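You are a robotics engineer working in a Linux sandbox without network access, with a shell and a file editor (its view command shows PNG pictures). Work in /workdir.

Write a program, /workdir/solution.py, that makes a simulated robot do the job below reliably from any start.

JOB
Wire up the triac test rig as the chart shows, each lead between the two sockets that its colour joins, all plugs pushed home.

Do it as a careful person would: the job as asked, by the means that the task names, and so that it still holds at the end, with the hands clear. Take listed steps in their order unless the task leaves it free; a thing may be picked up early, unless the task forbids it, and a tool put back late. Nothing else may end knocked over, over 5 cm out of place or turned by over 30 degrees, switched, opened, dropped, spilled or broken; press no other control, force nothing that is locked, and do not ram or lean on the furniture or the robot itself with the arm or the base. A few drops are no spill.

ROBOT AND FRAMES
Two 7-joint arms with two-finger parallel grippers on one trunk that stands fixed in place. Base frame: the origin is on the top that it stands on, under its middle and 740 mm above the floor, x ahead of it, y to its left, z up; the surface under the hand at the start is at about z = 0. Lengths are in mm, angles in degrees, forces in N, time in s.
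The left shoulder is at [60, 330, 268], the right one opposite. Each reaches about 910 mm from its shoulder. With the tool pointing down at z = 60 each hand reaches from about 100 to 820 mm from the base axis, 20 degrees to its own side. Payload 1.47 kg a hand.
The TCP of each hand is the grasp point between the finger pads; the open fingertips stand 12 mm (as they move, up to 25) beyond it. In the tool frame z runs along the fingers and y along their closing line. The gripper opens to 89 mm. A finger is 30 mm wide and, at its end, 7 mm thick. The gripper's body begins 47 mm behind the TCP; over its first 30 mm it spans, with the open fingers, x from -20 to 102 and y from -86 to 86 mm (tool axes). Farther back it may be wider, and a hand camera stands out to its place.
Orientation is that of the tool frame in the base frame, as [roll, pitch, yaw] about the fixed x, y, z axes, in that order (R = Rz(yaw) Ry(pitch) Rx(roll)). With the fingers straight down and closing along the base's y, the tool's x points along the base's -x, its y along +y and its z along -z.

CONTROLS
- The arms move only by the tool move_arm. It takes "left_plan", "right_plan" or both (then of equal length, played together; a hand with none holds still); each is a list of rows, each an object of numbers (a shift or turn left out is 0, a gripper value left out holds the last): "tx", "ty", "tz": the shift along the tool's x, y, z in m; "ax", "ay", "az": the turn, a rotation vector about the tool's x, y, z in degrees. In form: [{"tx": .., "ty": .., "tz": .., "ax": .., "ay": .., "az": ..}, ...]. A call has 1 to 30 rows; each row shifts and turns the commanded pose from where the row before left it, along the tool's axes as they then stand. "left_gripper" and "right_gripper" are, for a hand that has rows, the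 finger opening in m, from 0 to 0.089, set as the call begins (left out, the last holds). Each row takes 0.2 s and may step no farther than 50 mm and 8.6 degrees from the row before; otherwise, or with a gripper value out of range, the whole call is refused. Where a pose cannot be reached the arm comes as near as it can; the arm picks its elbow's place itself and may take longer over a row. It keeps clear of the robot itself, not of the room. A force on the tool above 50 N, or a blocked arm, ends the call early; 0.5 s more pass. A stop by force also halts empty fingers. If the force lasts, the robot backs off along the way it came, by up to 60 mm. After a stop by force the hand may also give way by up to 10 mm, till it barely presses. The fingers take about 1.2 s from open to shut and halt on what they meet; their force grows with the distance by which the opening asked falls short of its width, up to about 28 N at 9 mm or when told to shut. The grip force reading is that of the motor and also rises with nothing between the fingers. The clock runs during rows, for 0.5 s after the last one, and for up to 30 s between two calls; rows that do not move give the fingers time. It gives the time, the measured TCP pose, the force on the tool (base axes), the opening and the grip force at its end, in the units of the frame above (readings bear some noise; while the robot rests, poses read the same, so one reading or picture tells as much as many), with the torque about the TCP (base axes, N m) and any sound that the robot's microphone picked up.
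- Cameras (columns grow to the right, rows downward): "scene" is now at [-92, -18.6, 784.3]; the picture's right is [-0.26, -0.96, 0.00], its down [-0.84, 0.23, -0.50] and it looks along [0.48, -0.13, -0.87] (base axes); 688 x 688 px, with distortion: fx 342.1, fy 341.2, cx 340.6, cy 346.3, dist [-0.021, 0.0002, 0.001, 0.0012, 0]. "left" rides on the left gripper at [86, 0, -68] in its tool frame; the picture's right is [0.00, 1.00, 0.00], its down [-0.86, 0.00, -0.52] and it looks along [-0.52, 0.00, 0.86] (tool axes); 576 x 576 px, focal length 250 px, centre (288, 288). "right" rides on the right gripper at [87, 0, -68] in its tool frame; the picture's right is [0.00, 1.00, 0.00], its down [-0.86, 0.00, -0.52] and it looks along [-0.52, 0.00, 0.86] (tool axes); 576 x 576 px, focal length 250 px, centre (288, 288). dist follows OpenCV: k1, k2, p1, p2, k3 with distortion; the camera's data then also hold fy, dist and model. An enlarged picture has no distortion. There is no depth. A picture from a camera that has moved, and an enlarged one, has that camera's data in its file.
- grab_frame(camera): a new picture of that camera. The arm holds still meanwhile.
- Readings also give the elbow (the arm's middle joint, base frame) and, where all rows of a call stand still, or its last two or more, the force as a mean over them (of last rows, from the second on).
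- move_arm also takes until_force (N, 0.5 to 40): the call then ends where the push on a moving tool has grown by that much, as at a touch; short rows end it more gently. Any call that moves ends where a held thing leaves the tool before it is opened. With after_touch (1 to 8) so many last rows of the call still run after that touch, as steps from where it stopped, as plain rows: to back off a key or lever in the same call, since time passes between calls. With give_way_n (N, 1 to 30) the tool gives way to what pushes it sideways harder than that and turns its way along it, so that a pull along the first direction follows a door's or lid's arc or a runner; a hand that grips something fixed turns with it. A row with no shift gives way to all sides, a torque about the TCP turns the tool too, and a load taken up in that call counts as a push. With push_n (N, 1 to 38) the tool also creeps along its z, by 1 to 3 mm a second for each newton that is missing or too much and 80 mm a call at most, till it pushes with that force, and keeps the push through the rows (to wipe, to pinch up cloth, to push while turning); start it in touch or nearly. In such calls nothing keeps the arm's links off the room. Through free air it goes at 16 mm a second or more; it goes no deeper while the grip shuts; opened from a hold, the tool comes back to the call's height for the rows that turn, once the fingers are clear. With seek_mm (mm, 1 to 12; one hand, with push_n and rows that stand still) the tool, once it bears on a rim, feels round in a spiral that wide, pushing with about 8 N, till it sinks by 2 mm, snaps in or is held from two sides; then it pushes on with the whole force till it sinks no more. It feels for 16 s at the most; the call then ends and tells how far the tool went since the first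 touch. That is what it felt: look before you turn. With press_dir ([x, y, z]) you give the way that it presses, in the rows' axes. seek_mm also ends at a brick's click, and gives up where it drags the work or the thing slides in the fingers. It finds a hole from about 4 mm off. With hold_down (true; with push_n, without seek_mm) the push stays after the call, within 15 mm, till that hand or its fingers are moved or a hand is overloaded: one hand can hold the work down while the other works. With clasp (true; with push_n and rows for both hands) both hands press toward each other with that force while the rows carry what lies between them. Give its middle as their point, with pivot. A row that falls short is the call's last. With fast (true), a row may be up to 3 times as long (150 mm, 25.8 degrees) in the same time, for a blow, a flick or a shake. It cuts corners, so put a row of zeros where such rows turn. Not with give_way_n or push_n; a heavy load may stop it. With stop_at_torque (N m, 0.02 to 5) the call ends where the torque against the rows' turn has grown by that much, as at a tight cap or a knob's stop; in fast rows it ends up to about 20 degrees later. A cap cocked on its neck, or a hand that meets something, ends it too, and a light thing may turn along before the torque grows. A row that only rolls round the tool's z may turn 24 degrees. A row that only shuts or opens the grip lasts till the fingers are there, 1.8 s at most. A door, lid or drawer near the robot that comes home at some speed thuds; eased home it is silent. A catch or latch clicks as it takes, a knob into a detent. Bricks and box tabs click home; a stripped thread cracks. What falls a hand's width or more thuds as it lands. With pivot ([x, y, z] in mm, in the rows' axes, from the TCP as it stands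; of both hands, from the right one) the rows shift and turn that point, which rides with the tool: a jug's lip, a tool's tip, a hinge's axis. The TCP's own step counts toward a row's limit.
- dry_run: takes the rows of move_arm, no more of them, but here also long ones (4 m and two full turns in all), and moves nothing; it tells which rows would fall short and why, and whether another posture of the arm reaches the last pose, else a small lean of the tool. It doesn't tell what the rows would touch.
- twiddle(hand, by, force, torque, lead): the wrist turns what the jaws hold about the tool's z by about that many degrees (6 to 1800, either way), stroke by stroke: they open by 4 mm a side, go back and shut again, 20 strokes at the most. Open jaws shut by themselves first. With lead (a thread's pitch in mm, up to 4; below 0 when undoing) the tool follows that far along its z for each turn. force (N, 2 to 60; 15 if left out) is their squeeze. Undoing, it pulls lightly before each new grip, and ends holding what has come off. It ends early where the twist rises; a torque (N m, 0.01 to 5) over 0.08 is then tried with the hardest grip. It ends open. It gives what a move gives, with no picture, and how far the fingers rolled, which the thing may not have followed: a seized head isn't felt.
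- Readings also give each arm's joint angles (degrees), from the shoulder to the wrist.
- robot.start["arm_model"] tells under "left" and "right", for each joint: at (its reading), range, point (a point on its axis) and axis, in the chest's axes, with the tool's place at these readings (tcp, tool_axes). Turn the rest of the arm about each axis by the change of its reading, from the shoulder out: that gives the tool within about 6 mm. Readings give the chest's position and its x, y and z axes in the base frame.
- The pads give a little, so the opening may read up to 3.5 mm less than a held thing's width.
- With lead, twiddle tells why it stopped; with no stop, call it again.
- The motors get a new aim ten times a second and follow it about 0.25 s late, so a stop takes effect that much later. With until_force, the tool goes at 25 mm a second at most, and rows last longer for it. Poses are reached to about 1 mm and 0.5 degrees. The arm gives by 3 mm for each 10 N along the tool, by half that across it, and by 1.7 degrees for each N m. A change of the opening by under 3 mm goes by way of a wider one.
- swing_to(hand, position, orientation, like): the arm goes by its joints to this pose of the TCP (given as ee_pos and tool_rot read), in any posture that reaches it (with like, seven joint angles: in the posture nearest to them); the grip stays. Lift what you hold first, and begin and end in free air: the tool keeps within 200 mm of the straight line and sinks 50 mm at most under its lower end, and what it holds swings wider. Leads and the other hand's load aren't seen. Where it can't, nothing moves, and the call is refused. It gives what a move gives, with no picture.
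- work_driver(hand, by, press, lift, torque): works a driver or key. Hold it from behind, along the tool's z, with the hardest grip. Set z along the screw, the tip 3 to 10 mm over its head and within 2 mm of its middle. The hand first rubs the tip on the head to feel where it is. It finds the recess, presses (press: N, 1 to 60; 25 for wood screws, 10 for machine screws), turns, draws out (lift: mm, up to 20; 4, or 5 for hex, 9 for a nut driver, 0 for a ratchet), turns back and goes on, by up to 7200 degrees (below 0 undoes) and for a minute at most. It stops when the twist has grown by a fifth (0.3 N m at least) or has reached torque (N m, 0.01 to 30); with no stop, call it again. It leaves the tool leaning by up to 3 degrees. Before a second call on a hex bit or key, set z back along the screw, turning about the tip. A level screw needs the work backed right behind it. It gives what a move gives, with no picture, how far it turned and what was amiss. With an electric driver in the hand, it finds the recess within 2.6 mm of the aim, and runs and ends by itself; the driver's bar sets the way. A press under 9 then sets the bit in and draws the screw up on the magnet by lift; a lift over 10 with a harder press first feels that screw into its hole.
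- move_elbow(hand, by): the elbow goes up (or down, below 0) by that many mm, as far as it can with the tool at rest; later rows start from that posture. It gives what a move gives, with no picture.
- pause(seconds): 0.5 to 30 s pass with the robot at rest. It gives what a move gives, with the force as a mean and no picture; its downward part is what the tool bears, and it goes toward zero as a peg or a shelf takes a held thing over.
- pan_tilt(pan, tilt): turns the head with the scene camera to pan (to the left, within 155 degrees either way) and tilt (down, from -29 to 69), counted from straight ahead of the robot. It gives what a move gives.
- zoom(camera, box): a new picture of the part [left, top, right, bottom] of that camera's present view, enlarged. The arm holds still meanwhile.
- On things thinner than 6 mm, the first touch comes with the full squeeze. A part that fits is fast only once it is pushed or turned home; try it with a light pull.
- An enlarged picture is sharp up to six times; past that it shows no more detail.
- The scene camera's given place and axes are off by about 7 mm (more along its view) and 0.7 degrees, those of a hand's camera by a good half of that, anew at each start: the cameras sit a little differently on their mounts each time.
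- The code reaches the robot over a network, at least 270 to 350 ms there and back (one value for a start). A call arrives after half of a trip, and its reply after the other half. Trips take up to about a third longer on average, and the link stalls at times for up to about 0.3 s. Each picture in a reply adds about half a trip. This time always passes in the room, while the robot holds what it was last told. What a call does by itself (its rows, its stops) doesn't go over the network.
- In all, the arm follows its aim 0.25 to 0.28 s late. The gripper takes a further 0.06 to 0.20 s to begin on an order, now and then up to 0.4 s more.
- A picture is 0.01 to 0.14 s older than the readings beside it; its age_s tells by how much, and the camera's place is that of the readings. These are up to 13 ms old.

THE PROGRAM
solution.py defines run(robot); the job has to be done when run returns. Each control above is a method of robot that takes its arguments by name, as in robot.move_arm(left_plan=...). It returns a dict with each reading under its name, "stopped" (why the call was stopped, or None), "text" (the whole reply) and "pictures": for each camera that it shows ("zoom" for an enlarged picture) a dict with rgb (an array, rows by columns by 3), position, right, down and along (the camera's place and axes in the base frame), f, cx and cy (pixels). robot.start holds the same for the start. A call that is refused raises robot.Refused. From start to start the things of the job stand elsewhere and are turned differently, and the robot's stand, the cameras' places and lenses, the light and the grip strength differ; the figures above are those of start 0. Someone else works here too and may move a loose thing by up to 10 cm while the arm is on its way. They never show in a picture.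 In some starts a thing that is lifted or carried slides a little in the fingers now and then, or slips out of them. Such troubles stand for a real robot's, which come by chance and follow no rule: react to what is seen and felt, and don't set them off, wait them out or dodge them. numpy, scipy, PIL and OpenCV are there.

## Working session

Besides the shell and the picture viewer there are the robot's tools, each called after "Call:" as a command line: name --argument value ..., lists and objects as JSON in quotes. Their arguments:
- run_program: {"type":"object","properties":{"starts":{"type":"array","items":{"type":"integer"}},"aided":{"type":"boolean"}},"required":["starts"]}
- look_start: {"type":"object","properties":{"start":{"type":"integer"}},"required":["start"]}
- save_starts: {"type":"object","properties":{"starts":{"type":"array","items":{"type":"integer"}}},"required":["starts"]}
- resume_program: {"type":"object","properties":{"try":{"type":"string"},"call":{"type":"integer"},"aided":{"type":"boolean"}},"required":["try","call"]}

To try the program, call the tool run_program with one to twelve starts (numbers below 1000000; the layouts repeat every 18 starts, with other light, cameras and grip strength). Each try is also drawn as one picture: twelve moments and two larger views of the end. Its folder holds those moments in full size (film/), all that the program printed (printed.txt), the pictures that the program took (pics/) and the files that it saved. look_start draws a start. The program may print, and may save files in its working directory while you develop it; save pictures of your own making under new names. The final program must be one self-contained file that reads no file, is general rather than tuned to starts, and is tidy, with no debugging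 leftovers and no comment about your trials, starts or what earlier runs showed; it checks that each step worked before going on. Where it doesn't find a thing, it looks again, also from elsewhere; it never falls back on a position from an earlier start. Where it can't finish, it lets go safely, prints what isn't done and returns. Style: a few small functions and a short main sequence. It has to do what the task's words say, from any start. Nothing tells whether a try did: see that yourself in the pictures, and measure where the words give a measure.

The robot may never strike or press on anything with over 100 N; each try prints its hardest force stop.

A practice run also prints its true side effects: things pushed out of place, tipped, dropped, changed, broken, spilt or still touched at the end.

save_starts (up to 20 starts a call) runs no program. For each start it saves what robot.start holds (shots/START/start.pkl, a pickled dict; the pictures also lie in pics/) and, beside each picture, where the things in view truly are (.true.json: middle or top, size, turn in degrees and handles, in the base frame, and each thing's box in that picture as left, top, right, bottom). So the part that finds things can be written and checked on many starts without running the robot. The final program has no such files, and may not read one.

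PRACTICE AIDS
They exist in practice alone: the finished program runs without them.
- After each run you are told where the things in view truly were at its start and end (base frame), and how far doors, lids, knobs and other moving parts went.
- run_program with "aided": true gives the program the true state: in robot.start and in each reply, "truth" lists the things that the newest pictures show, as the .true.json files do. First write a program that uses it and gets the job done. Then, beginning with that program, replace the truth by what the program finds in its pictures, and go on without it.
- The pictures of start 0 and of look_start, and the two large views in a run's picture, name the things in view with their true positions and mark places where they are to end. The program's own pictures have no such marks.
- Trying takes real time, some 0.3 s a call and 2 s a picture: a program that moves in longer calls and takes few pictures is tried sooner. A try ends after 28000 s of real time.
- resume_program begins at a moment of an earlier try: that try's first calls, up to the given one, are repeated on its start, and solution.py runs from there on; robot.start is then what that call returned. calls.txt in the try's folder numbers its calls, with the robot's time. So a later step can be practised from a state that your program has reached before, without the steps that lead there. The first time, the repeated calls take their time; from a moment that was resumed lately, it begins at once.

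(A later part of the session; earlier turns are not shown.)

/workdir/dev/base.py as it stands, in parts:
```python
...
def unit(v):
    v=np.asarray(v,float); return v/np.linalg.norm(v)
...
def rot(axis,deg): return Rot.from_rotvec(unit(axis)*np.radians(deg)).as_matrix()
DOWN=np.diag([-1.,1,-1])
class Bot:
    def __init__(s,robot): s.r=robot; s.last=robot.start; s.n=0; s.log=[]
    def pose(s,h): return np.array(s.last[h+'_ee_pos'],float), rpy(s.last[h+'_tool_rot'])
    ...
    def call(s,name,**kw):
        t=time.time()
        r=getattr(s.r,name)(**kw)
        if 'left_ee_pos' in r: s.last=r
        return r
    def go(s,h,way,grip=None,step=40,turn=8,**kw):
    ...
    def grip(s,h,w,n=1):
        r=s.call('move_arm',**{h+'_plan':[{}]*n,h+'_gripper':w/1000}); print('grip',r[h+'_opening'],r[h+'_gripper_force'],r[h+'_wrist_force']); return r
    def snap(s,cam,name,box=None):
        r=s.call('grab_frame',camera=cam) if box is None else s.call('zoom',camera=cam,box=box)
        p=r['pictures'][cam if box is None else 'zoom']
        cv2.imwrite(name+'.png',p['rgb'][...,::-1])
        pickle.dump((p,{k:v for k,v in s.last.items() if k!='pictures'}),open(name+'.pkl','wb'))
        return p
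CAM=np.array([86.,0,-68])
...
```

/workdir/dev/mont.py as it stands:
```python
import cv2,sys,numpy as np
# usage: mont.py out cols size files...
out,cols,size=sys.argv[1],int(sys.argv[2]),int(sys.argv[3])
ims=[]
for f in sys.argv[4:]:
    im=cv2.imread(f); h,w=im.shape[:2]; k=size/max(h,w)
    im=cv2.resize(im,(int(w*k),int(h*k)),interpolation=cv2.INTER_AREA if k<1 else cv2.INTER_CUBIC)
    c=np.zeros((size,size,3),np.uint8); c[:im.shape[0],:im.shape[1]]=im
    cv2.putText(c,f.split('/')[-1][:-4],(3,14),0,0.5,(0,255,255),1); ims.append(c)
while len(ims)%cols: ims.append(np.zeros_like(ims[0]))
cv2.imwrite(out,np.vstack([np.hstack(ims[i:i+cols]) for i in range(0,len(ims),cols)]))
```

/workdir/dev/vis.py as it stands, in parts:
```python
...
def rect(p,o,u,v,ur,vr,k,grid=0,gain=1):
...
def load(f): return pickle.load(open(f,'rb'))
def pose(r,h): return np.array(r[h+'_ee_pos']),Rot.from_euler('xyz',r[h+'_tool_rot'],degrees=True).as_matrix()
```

View /tmp/a.png

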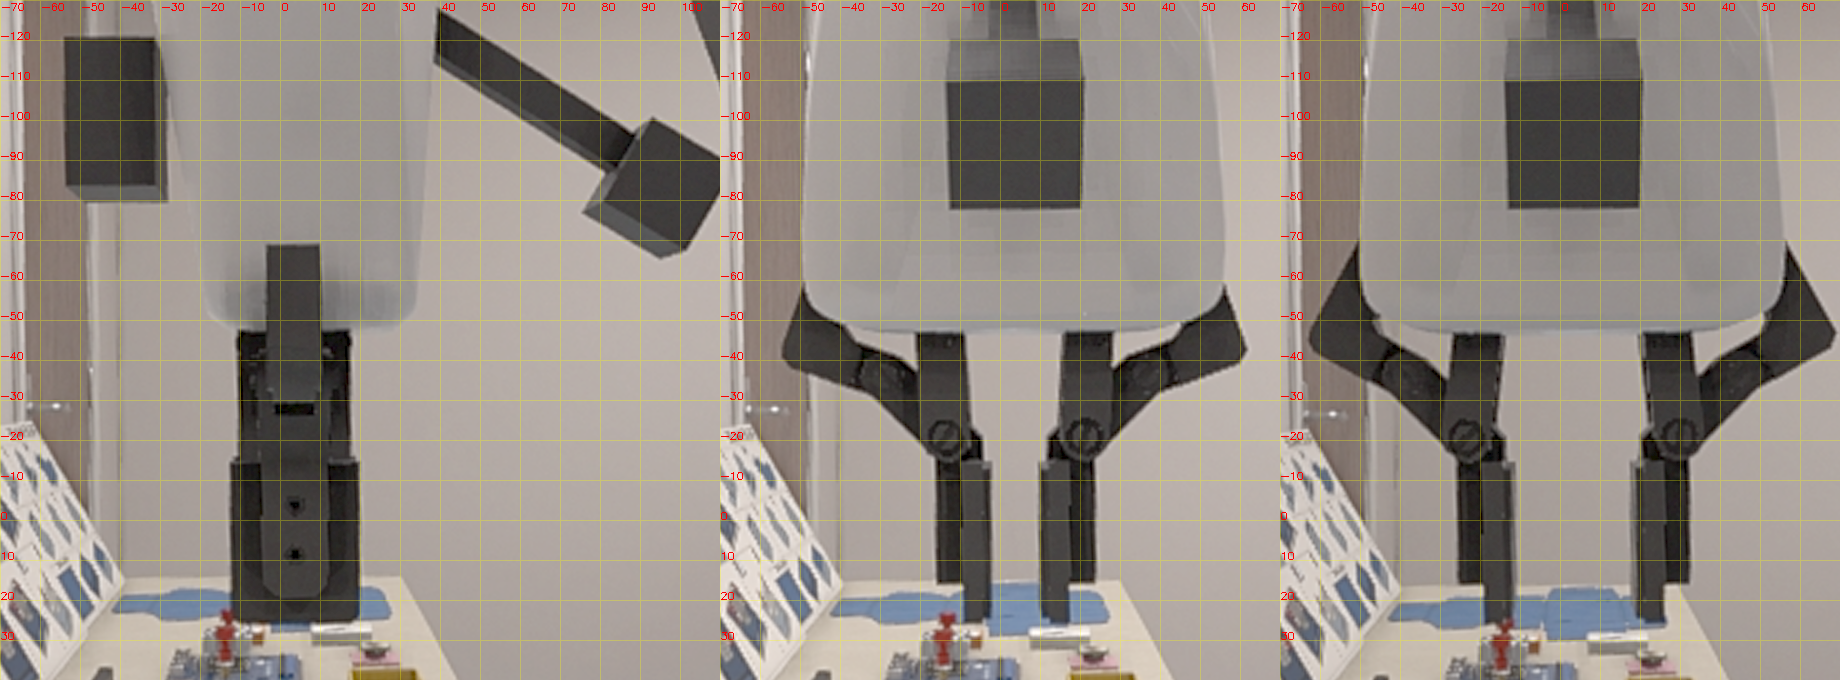

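View /tmp/b.png

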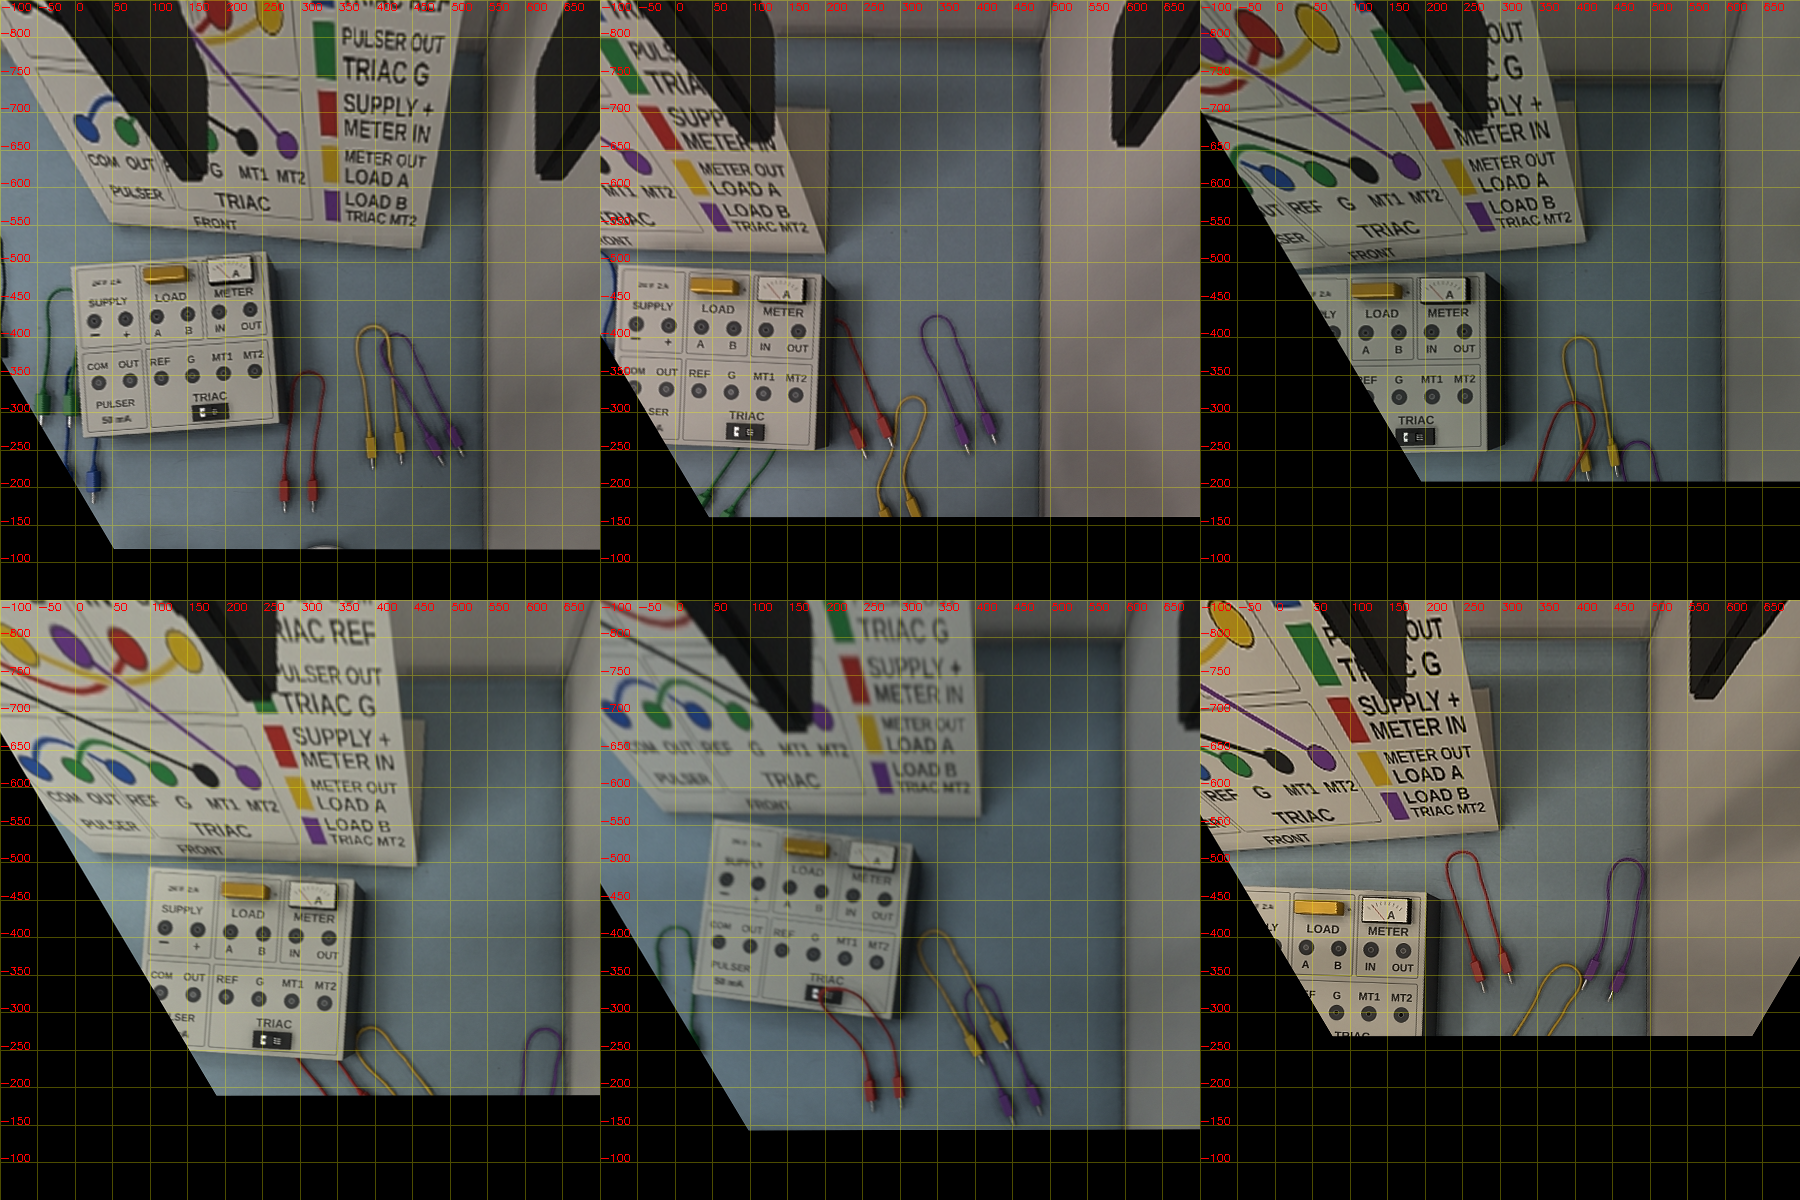

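```bash
cd /workdir
cat >> dev/base.py <<'EOF'
Z=np.array([0,0,1.])
def grasp_R(p,alpha):
    a=np.radians(alpha); z=np.cos(a)*p-np.sin(a)*Z; x=np.sin(a)*p+np.cos(a)*Z
    return np.array([x,np.cross(z,x),z]).T
def look_at(c,target,up):
    a=unit(np.array(target,float)-c); d=np.array(up,float); d=unit(d-a*(d@a)); r=np.cross(d,a)
    Rc=np.array([r,d,a]).T
    Tc=np.array([[0,1,0],[-.8567,0,-.5157],[-.5157,0,.8567]]).T
    R=Rc@Tc.T
    return np.array(c,float)-R@CAM,R
def truth(b,name):
    for t in b.last.get('truth',[]):
        if name in t['name']: print('   ',{k:v for k,v in t.items() if k not in('box','size')})
def zoomat(b,cam,name,X,half):
    p=b.cams[cam] if cam=='scene' else None
    if p is None:
        o,R=b.pose(cam); Tc=np.array([[0,1,0],[-.8567,0,-.5157],[-.5157,0,.8567]])@R.T
        p=dict(position=o+R@CAM,right=Tc[0],down=Tc[1],along=Tc[2],f=250,cx=288,cy=288)
    d=np.array(X,float)-p['position']; u=p['f']*(d@p['right'])/(d@p['along'])+p['cx']; v=p['f']*(d@p['down'])/(d@p['along'])+p['cy']
    n=688 if cam=='scene' else 576
    u=min(max(u,half),n-half); v=min(max(v,half),n-half)
    return b.snap(cam,name,[int(u-half),int(v-half),int(u+half),int(v+half)])
EOF
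sed -i 's/s.n=0; s.log=\[\]/s.cams=robot.start.get("pictures",{})/' dev/base.py
cat > dev/e3.py <<'EOF'
def run(robot):
    b=Bot(robot)
    c=np.array([386,108,6.]); p=np.array([-1,0,0.]); al=40
    R=grasp_R(p,al)
    sh=c+p*10
    corner=sh-p*(30*np.sin(np.radians(al))+2); corner[2]=1
    T=corner-R@[-15,0,25.5]
    b.go('left',[([390,100,250],DOWN),(T+Z*100,R)],grip=26)
    b.go('left',[(T+Z*15,R)])
    b.snap('left','a_pre')
    r=b.go('left',[(T-Z*6,R)],step=3,until_force=3)
    print(T)
    o,_=b.pose('left')
    b.go('left',[(o+Z*1.5,R)])
    b.grip('left',0)
    b.snap('left','b_held')
    b.go('left',[(T+Z*100,R)])
    zoomat(b,'scene','c_lift',T+Z*50,80)
    b.snap('left','c_held')
    b.go('left',[([330,100,380],R)])
    zoomat(b,'scene','d_lift',[330,100,220],110)
    R2=rot([0,1,0],-90)@R
    b.go('left',[([330,100,400],R2)])
    zoomat(b,'scene','e_lift',[330,100,250],110)
    b.snap('left','e_held'); truth(b,'black')
    robot.pause(seconds=3)
    zoomat(b,'scene','f_lift',[330,100,250],110); truth(b,'black')
    b.go('right',[look_at([300,-330,400],[330,100,100],[0,0,1])]) if 0 else None
    b.snap('right','f_r'); truth(b,'black')
EOF
cat dev/base.py dev/e3.py > solution.py
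```

```text
(no output)
```

Call:
run_program --starts '[0]' --aided true

```text
start 0: the program ran to its end; ended at 25 s after 18 calls; force stops 0; side effects: rig black lead b is still touched; picture: runs/006_start0/film.png
truly, at the start (base frame, mm): black lead middle [484.0, 129.0, 3.0]; black plug middle [386.0, 146.0, 6.0], turned -89.0 degrees; black plug middle [386.0, 108.0, 6.0], turned -89.0 degrees; blue lead middle [303.0, 0.0, 3.0]; blue plug middle [205.0, 19.0, 6.0], turned -90.0 degrees; blue plug middle [205.0, -19.0, 6.0], turned -90.0 degrees; green lead middle [405.0, 26.0, 3.0]; green plug middle [308.0, 50.0, 6.0], turned -93.0 degrees; green plug middle [307.0, 12.0, 6.0], turned -93.0 degrees; red lead middle [291.0, -301.0, 3.0]; red plug middle [193.0, -276.0, 6.0], turned -89.0 degrees; red plug middle [194.0, -314.0, 6.0], turned -89.0 degrees; yellow lead middle [351.0, -400.0, 4.0]; yellow plug middle [251.0, -392.0, 6.0], turned -85.0 degrees; yellow plug middle [258.0, -430.0, 6.0], turned -84.0 degrees; purple lead middle [346.0, -447.0, 4.0]
truly, at the end (base frame, mm): black lead middle [392.0, 91.0, 306.0]; black plug middle [399.0, 104.0, 139.0], turned 106.0 degrees; black plug middle [352.0, 99.0, 381.0], turned -90.0 degrees; blue lead middle [303.0, 0.0, 3.0]; blue plug middle [205.0, 19.0, 6.0], turned -90.0 degrees; blue plug middle [205.0, -19.0, 6.0], turned -90.0 degrees; green lead middle [405.0, 26.0, 3.0]; green plug middle [308.0, 50.0, 6.0], turned -93.0 degrees; green plug middle [307.0, 12.0, 6.0], turned -93.0 degrees; red lead middle [291.0, -301.0, 3.0]; red plug middle [193.0, -276.0, 6.0], turned -89.0 degrees; red plug middle [194.0, -314.0, 6.0], turned -89.0 degrees; yellow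 lead middle [351.0, -400.0, 4.0]; yellow plug middle [251.0, -392.0, 6.0], turned -85.0 degrees; yellow plug middle [258.0, -430.0, 6.0], turned -84.0 degrees; purple lead middle [346.0, -447.0, 4.0]
left at [408.  108.2 130.6] err [0.82 0.2  1.72] 0.22 F [0.5, 0.2, 0.9] open 25.6 q [26.7, 33.8, -5.8, 92.1, 19.1, 102.1, -164.1] t 3.0
left at [406.2 108.4  42.6] err [-0.98  0.4  -1.28] 0.14 F [0.1, -0.8, 0.5] open 25.6 q [27.5, 42.2, -6.3, 93.9, 20.1, 92.6, -167.3] t 4.4
STOP stopped in row 7 (left hand): the force on the tool changed by as much as was asked; the commanded pose now lies on the row's line, as far along as the tool got
left at [406.2 107.   27.9] err [-0.98 -1.    5.02] 0.40 F [-0.8, -0.7, -0.3] open 25.6 q [27.2, 43.9, -5.9, 93.8, 20.4, 91.0, -167.3] t 7.3
[407.18 108.    28.88]
left at [406.1 107.   28.5] err [-0.1  0.  -0.9] 0.22 F [0.2, -0.1, -0.4] open 25.6 q [27.4, 43.8, -5.8, 93.7, 20.1, 91.2, -167.4] t 8.3
grip 11.8 27.9 [0.2, 0.4, 0.0]
left at [405.8 107.2 128.5] err [-1.38 -0.8  -0.38] 0.10 F [-0.6, 1.4, -0.8] open 11.8 q [26.0, 33.7, -4.7, 92.6, 18.8, 101.6, -163.5] t 12.0
left at [332.4 100.7 379.6] err [ 2.4  0.7 -0.4] 0.17 F [0.3, 0.0, -0.9] open 11.8 q [27.0, 12.1, -3.2, 83.4, 24.3, 129.6, -148.5] t 15.4
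left at [329.8  98.6 400.4] err [-0.2 -1.4  0.4] 0.10 F [0.7, -0.9, 0.3] open 11.8 q [33.5, -46.6, 17.2, 138.8, -19.2, 59.9, -125.6] t 19.2
    {'name': 'black lead', 'centre': [394.0, 90.0, 308.0], 'corners': [[352.0, 99.0, 405.0], [407.0, 73.0, 313.0], [401.0, 102.0, 174.0], [352.0, 99.0, 409.0]], 'top_z': 423.0}
    {'name': 'black plug', 'centre': [399.0, 103.0, 141.0], 'yaw': 107.0, 'tilt': 3, 'foot_top_z': [115.0, 167.0]}
    {'name': 'black plug', 'centre': [352.0, 98.0, 381.0], 'yaw': -90.0, 'tilt': 1, 'foot_top_z': [355.0, 407.0]}
    {'name': 'black lead', 'centre': [394.0, 90.0, 308.0], 'corners': [[352.0, 99.0, 405.0], [407.0, 73.0, 313.0], [401.0, 102.0, 174.0], [352.0, 99.0, 409.0]], 'top_z': 423.0}
    {'name': 'black plug', 'centre': [399.0, 103.0, 141.0], 'yaw': 107.0, 'tilt': 3, 'foot_top_z': [115.0, 167.0]}
    {'name': 'black plug', 'centre': [352.0, 98.0, 381.0], 'yaw': -90.0, 'tilt': 1, 'foot_top_z': [355.0, 407.0]}
    {'name': 'black lead', 'centre': [394.0, 90.0, 308.0], 'corners': [[352.0, 99.0, 405.0], [407.0, 73.0, 313.0], [401.0, 102.0, 174.0], [352.0, 99.0, 409.0]], 'top_z': 423.0}
    {'name': 'black plug', 'centre': [399.0, 103.0, 141.0], 'yaw': 107.0, 'tilt': 3, 'foot_top_z': [115.0, 167.0]}
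    {'name': 'black plug', 'centre': [352.0, 98.0, 381.0], 'yaw': -90.0, 'tilt': 1, 'foot_top_z': [355.0, 407.0]}
```

```bash
cd /workdir/runs/006_start0; python3 ../../dev/mont.py /tmp/m.png 3 560 a_pre.png b_held.png c_lift.png c_held.png d_lift.png e_lift.png e_held.png f_lift.png f_r.png
```

```text
(no output)
```

View /tmp/m.png

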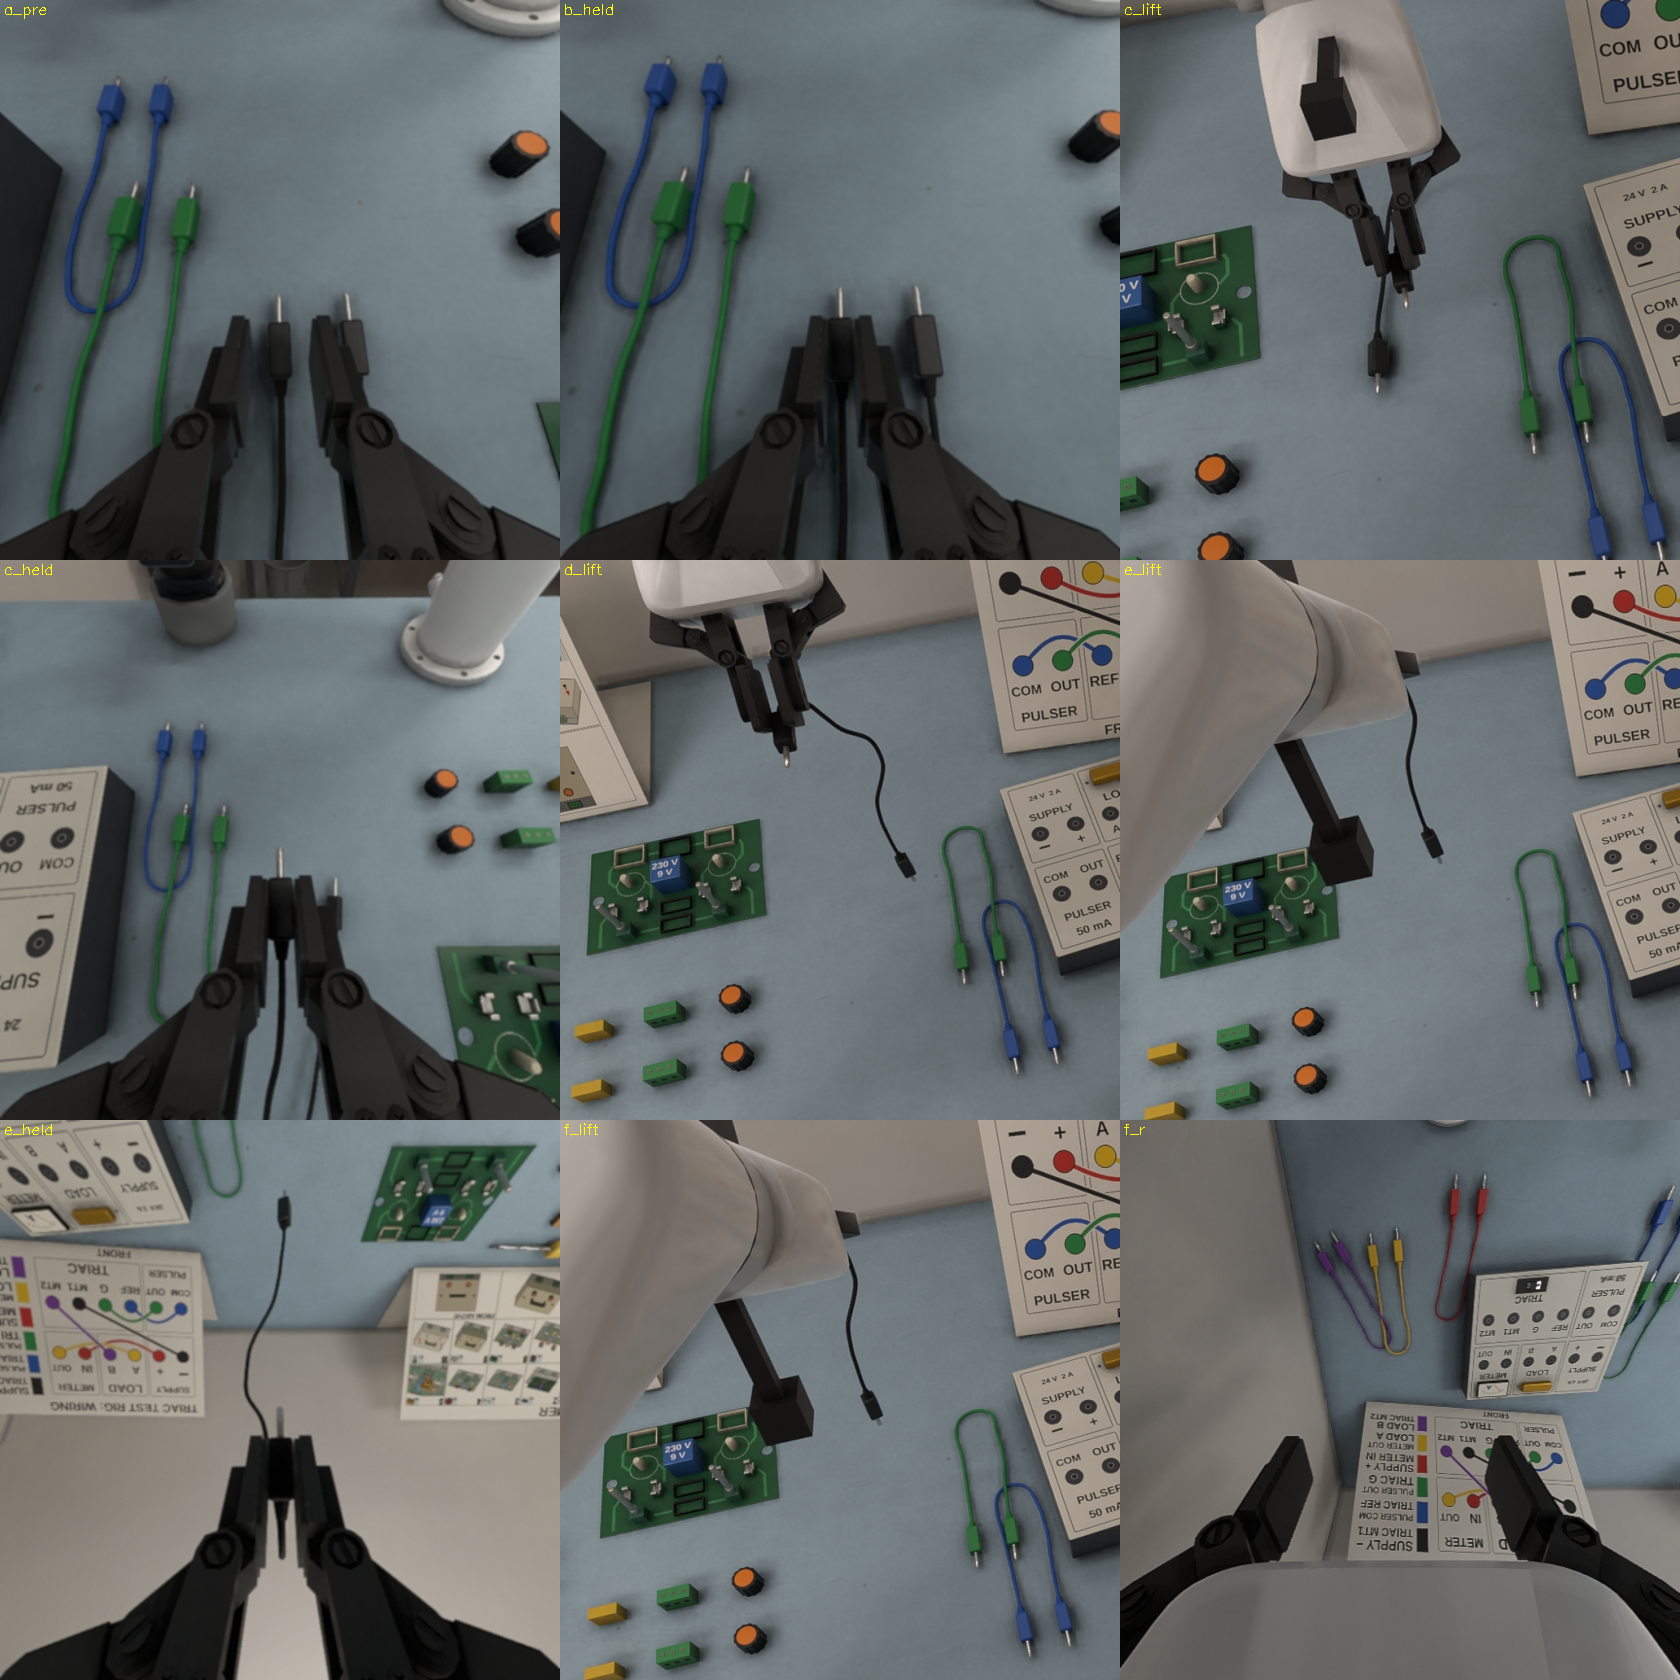

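```bash
cd /workdir; cat > /tmp/t.py <<'EOF'
from dev.vis import *
d='runs/003_start0/'
P=[load(d+n+'.pkl')[0] for n in('rigz','rig2')]+[load('shots/0/start.pkl')['pictures'][c] for c in('left','right')]
ims=[rect(p,[0,0,45],[0,-1,0],[-1,0,0],(0,290),(-520,-260),2.5,20) for p in P[:2]]
cv2.imwrite('/tmp/a.png',np.hstack(ims))
def blobs(p,z):
    im=rect(p,[0,0,z],[0,-1,0],[-1,0,0],(0,290),(-520,-260),2.5)
    g=cv2.cvtColor(im,cv2.COLOR_BGR2GRAY); m=(g<0.68*np.percentile(g,80)).astype(np.uint8)
    cs,_=cv2.findContours(m,cv2.RETR_EXTERNAL,cv2.CHAIN_APPROX_NONE); cs,_=cv2.findContours(m,cv2.RETR_LIST,cv2.CHAIN_APPROX_NONE); out=[]
    for c in cs:
        a=cv2.contourArea(c)/6.25
        if 170<a<330 and len(c)<160:
            M=cv2.moments(c); out.append([520-M['m01']/M['m00']/2.5,-M['m10']/M['m00']/2.5,z,2*np.sqrt(a/np.pi)])
    return np.array(out)
B=[blobs(p,45) for p in P]
for b in B[0]:
    A=np.zeros((3,3));y=np.zeros(3);n=0
    for p,bb in list(zip(P,B))[:3]:
        k=np.argmin(np.linalg.norm(bb[:,:2]-b[:2],axis=1))
        if np.linalg.norm(bb[k,:2]-b[:2])>10: continue
        v=bb[k,:3]-p['position'];v/=np.linalg.norm(v);M=np.eye(3)-np.outer(v,v);A+=M;y+=M@p['position'];n+=1
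    print(b,np.linalg.solve(A,y) if n>1 else None,n)
EOF
PYTHONPATH=. python3 /tmp/t.py
```

```text
Traceback (most recent call last):
  File "/tmp/t.py", line 1, in <module>
    from dev.vis import *
  File "/workdir/dev/vis.py", line 1, in <module>
    import numpy as np, cv2, pickle, json
ModuleNotFoundError: No module named 'cv2'
```

View /tmp/a.png

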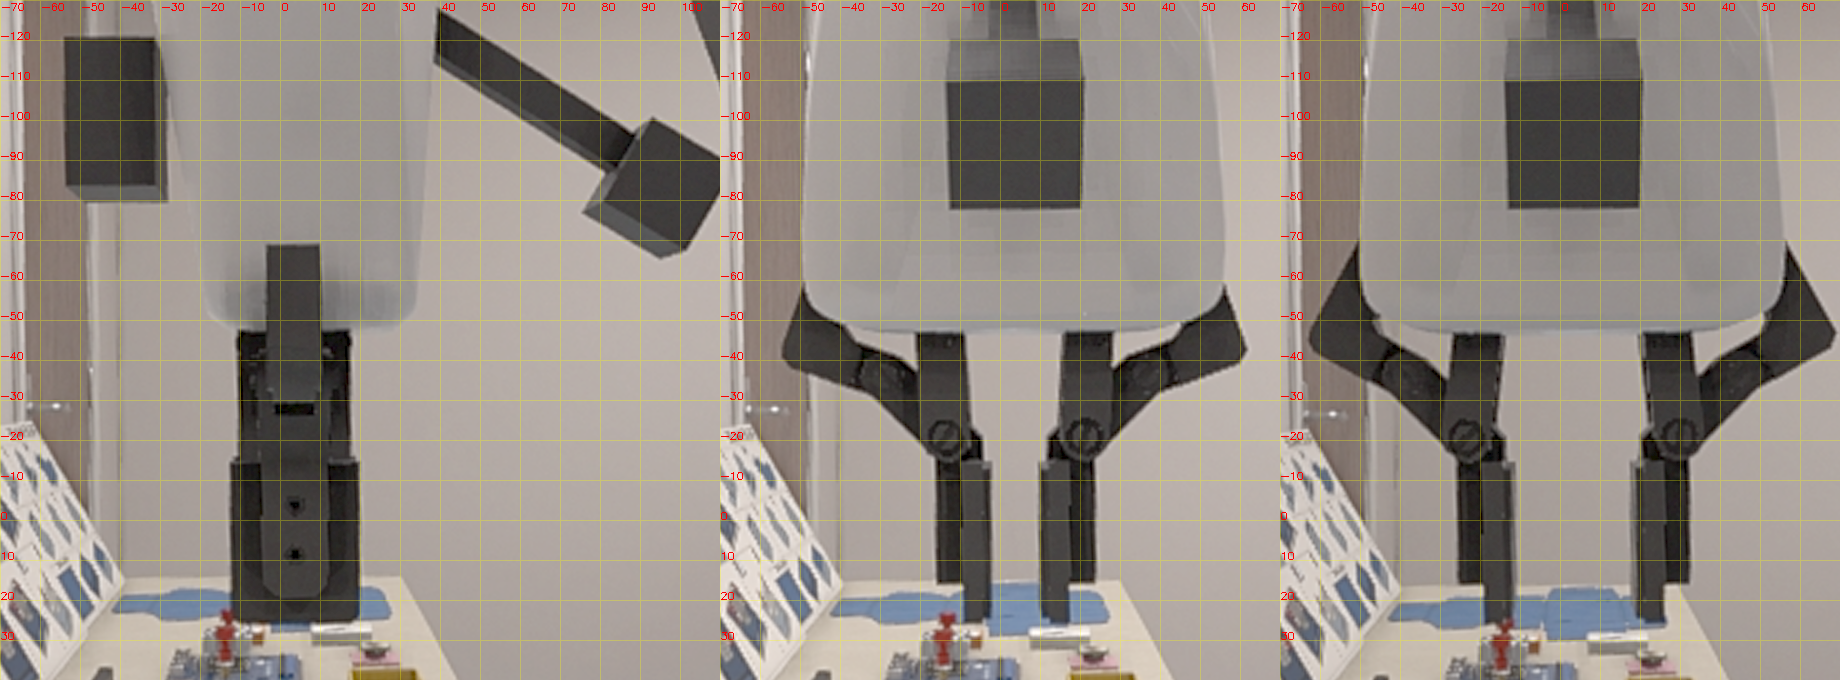

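```bash
cd /workdir; echo $PYTHONPATH; python3 - < /tmp/t.py
```

```text
[335.62 -56.82  45.    18.41] [333.73 -60.88  60.79] 2
[338.85 -97.14  45.    18.67] [336.79 -98.96  60.69] 2
[ 342.13 -137.43   45.     18.66] [ 339.84 -137.07   61.23] 2
[ 345.31 -177.62   45.     18.7 ] [ 342.81 -174.87   61.79] 2
[ 348.48 -217.76   45.     18.82] [ 342.45 -209.87   68.31] 3
[ 351.79 -258.1    45.     18.84] [ 345.52 -247.15   67.67] 3
[415.04 -50.48  45.    18.56] None 1
[418.28 -90.76  45.    18.63] [411.81 -92.97  60.85] 2
[ 421.45 -131.07   45.     18.55] [ 413.97 -131.04   62.77] 2
[ 424.74 -171.22   45.     18.58] [ 417.27 -168.78   62.17] 2
[ 427.9  -211.31   45.     18.82] None 1
```

View /tmp/a.png

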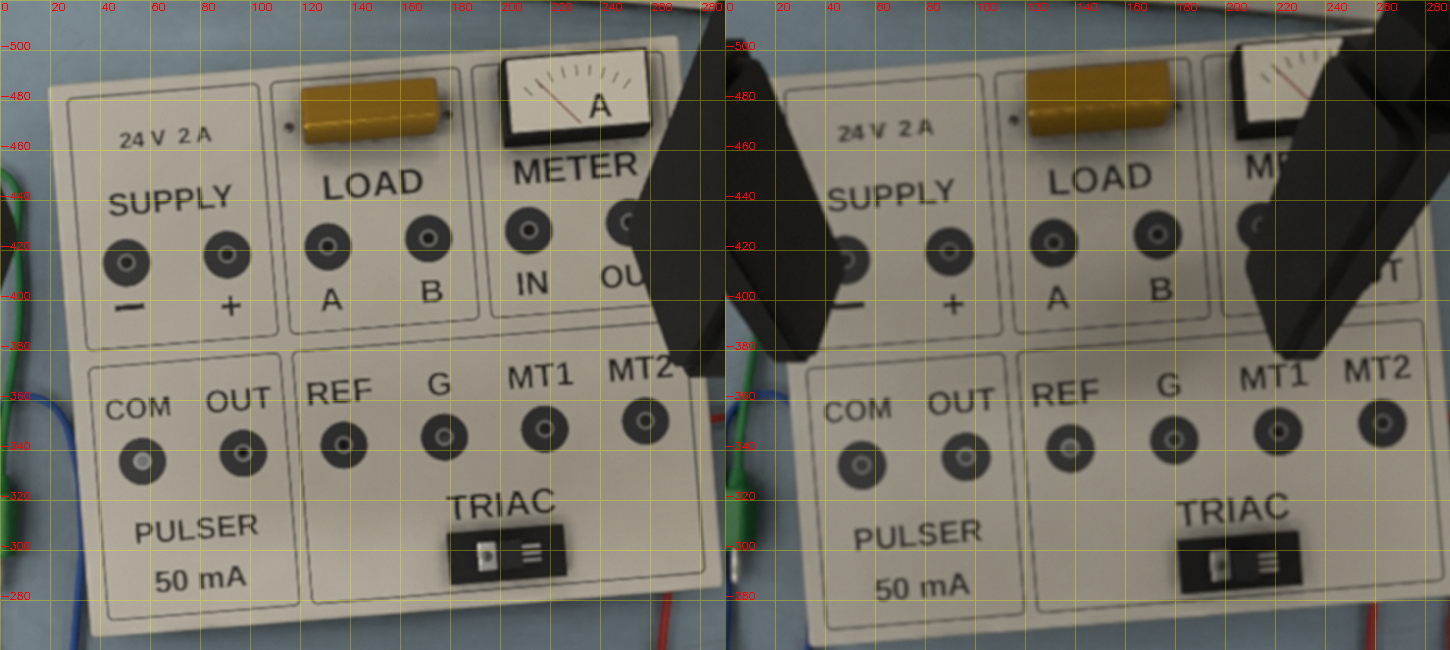

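```bash
cd /workdir
cat > dev/e4.py <<'EOF'
def run(robot):
    b=Bot(robot)
    b.cams={'scene':dict(position=np.array([-92.0, -18.6, 784.3]),right=np.array([-0.264, -0.9645, 0.0]),down=np.array([-0.8369, 0.2291, -0.4971]),along=np.array([0.4795, -0.1313, -0.8677]),f=342.1,cx=340.6,cy=346.3)}
    o,R=b.pose('left')
    tip=R.T@np.array([22.2,0,-45.4])
    R=rot(Z,4.6)@rot([0,1,0],-90)@grasp_R(np.array([-1,0,0.]),40)
    S=np.array([408.5,-55,60])
    T=S-R@tip
    b.go('left',[([200,30,400],R),([200,30,200],R),(T+[0,0,60],R),(T+Z*6,R)])
    b.go('left',[(T+Z*4,R)])
    zoomat(b,'left','a_pre',S,48)
    truth(b,'black plug')
    for k in range(12):
        r=b.call('move_arm',left_plan=[dict(zip(('tx','ty','tz'),map(float,R.T@[0,0,-.002]))),{},{}],until_force=30)
        print(k,np.array(r['left_ee_pos'])-T,r['left_wrist_force'],r['left_ft_torque'],r['stopped'],[l for l in r['text'].split('\n') if 'sound' in l or 'heard' in l or 'click' in l])
        if r['stopped'] or r['left_wrist_force'][2]>25: break
    zoomat(b,'left','b_in',S,48)
    truth(b,'black plug')
    b.grip('left',24)
    o,_=b.pose('left')
    b.go('left',[(o-R[:,2]*50,R),(o-R[:,2]*100+Z*80,R)])
    b.snap('left','c_out')
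    b.go('left',[([300,200,300],R)])
    zoomat(b,'scene','d',S,80)
    truth(b,'black')
EOF
cat dev/base.py dev/e4.py > solution.py
```

```text
(no output)
```

Call:
resume_program --try "runs/006_start0" --call 18 --aided true

```text
start 0: the program ran to its end; ended at 55 s after 21 calls; force stops 0; side effects: none; picture: runs/007_start0/film.png
truly, at the start (base frame, mm): black lead middle [484.0, 129.0, 3.0]; black plug middle [386.0, 146.0, 6.0], turned -89.0 degrees; black plug middle [386.0, 108.0, 6.0], turned -89.0 degrees; blue lead middle [303.0, 0.0, 3.0]; blue plug middle [205.0, 19.0, 6.0], turned -90.0 degrees; blue plug middle [205.0, -19.0, 6.0], turned -90.0 degrees; green lead middle [405.0, 26.0, 3.0]; green plug middle [308.0, 50.0, 6.0], turned -93.0 degrees; green plug middle [307.0, 12.0, 6.0], turned -93.0 degrees; red lead middle [291.0, -301.0, 3.0]; red plug middle [193.0, -276.0, 6.0], turned -89.0 degrees; red plug middle [194.0, -314.0, 6.0], turned -89.0 degrees; yellow lead middle [351.0, -400.0, 4.0]; yellow plug middle [251.0, -392.0, 6.0], turned -85.0 degrees; yellow plug middle [258.0, -430.0, 6.0], turned -84.0 degrees; purple lead middle [346.0, -447.0, 4.0]
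truly, at the end (base frame, mm): black lead middle [433.0, -18.0, 41.0]; black plug middle [320.0, 35.0, 6.0], turned -115.0 degrees; black plug middle [409.0, -56.0, 67.0], turned -85.0 degrees; blue lead middle [303.0, 0.0, 3.0]; blue plug middle [205.0, 19.0, 6.0], turned -90.0 degrees; blue plug middle [205.0, -19.0, 6.0], turned -90.0 degrees; green lead middle [406.0, 26.0, 3.0]; green plug middle [310.0, 51.0, 6.0], turned -95.0 degrees; green plug middle [307.0, 12.0, 6.0], turned -93.0 degrees; red lead middle [291.0, -301.0, 3.0]; red plug middle [193.0, -276.0, 6.0], turned -89.0 degrees; red plug middle [194.0, -314.0, 6.0], turned -89.0 degrees; yellow lead middle [351.0, -400.0, 4.0]; yellow plug middle [251.0, -392.0, 6.0], turned -85.0 degrees; yellow plug middle [258.0, -430.0, 6.0], turned -84.0 degrees; purple lead middle [346.0, -447.0, 4.0]
left at [385.8 -57.1 111.1] err [-0.64 -0.46 -0.34] 0.00 F [0.0, -0.7, 0.3] open 12.0 q [-53.7, -27.4, 111.0, 134.6, -32.0, 21.4, -83.3] t 28.6
left at [387.  -57.1 110.2] err [ 0.56 -0.46  0.76] 0.10 F [0.0, 0.0, 0.8] open 12.0 q [-54.2, -27.6, 111.3, 134.4, -31.8, 21.3, -83.4] t 29.7
    {'name': 'black plug', 'centre': [313.0, 36.0, 6.0], 'yaw': -127.0, 'tilt': 90, 'foot_top_z': [0.0, 12.0]}
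    {'name': 'black plug', 'centre': [410.0, -55.0, 91.0], 'yaw': -85.0, 'tilt': 1, 'foot_top_z': [64.0, 117.0]}
0 [ 0.56 -0.36  2.16] [0.0, -0.3, 1.2] [0.04, 0.01, 0.0] None []
1 [ 0.56 -0.36  0.16] [0.4, 0.6, -0.3] [-0.02, 0.0, -0.01] None []
2 [ 0.66 -0.56 -2.24] [0.6, -0.4, 1.3] [-0.02, 0.03, -0.01] None []
3 [ 0.66 -0.66 -4.44] [-0.3, -0.3, -0.1] [-0.01, 0.07, 0.01] None []
4 [ 0.26 -1.56 -5.54] [0.5, 0.6, -0.8] [0.01, -0.02, -0.04] None []
5 [-0.34 -0.16 -7.74] [-0.5, 0.5, 0.1] [-0.01, 0.02, 0.04] None []
6 [ -0.54  -0.26 -10.04] [0.0, -0.2, 0.3] [-0.02, 0.02, 0.02] None []
7 [ -0.54  -0.36 -10.94] [-0.4, 0.2, 0.0] [0.03, -0.02, 0.0] None []
8 [ -0.64  -0.26 -13.04] [0.2, -0.8, -0.3] [-0.02, -0.01, -0.02] None []
9 [ -0.14  -0.66 -15.34] [1.1, -1.1, 0.7] [-0.02, -0.06, -0.02] None []
10 [ -0.14  -0.56 -16.54] [-0.3, 0.0, 2.8] [0.02, -0.04, 0.02] None []
11 [ -0.44  -0.66 -18.74] [0.1, 0.4, 3.5] [0.04, -0.06, -0.01] None []
    {'name': 'black plug', 'centre': [320.0, 35.0, 6.0], 'yaw': -115.0, 'tilt': 90, 'foot_top_z': [0.0, 12.0]}
    {'name': 'black plug', 'centre': [409.0, -56.0, 67.0], 'yaw': -85.0, 'tilt': 0, 'foot_top_z': [41.0, 93.0]}
grip 24.2 0.0 [-0.1, 0.1, 0.0]
left at [324.9 -62.2 244.1] err [3.27 0.36 1.2 ] 0.63 F [0.6, 0.1, 0.7] open 24.2 q [-0.3, -19.5, 65.7, 131.9, -27.8, 45.0, -91.3] t 51.7
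left at [294.7 201.  298.9] err [-5.3  1.  -1.1] 0.25 F [-0.4, 0.0, 0.0] open 24.2 q [33.0, -73.8, 15.0, 166.2, -15.4, 58.7, -129.9] t 54.6
    {'name': 'black lead', 'centre': [433.0, -18.0, 41.0], 'corners': [[343.0, 28.0, 6.0], [484.0, -32.0, 41.0], [485.0, -25.0, 26.0], [343.0, 28.0, 6.0]], 'top_z': 110.0}
    {'name': 'black plug', 'centre': [320.0, 35.0, 6.0], 'yaw': -115.0, 'tilt': 90, 'foot_top_z': [0.0, 12.0]}
    {'name': 'black plug', 'centre': [409.0, -56.0, 67.0], 'yaw': -85.0, 'tilt': 0, 'foot_top_z': [41.0, 93.0]}
```

View /tmp/m.png

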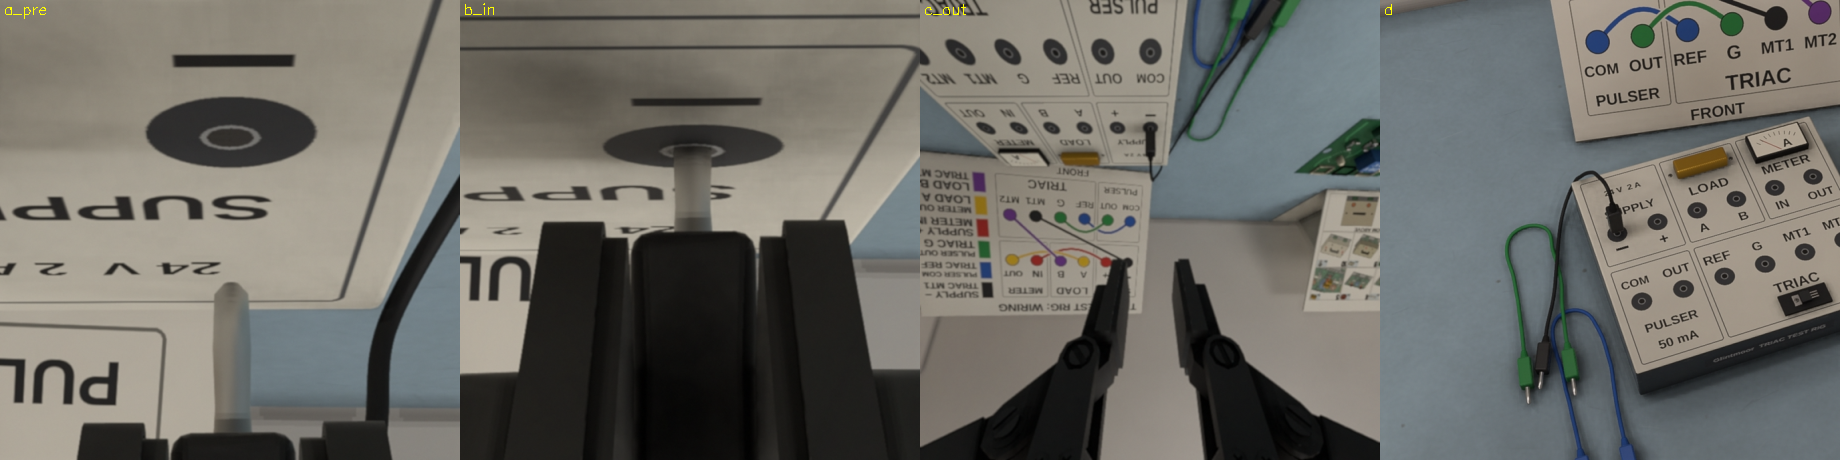

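```bash
cd /workdir
cat runs/007_start0/calls.txt | sed -n '18,40p'
cat > dev/e5.py <<'EOF'
def run(robot):
    b=Bot(robot)
    o,R=b.pose('left'); S=np.array([408.5,-55,45])
    def step(d,**kw):
        r=b.call('move_arm',left_plan=[dict(zip(('tx','ty','tz'),map(float,R.T@np.array(d)/1000))),{},{}],**kw)
        print(np.array(r['left_ee_pos'])-o,r['left_wrist_force'],r['left_opening'],r['stopped'],[l for l in r['text'].split('\n')[20:] if not l.startswith(('chest','head','left joints'))])
        return r
    for k in range(10):
        r=step([0,0,-2])
        if r['stopped'] or r['left_wrist_force'][2]>22: break
    zoomat(b,'left','b_in',S,48)
    truth(b,'black plug')
    for k in range(8):
        r=step([0,0,2])
    zoomat(b,'left','b_out',S,48)
    truth(b,'black plug')
EOF
cat dev/base.py dev/e5.py > solution.py
```

```text
18 24.0 s grab_frame
19 28.6 s move_arm
20 29.7 s move_arm
21 30.0 s zoom
22 31.7 s move_arm
23 33.1 s move_arm
24 34.6 s move_arm
25 36.0 s move_arm
26 37.5 s move_arm
27 38.9 s move_arm
28 40.4 s move_arm
29 41.8 s move_arm
30 43.3 s move_arm
31 44.7 s move_arm
32 46.2 s move_arm
33 47.6 s move_arm
34 48.0 s zoom
35 49.6 s move_arm
36 51.7 s move_arm
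37 52.0 s grab_frame
38 54.6 s move_arm
39 55.0 s zoom
```

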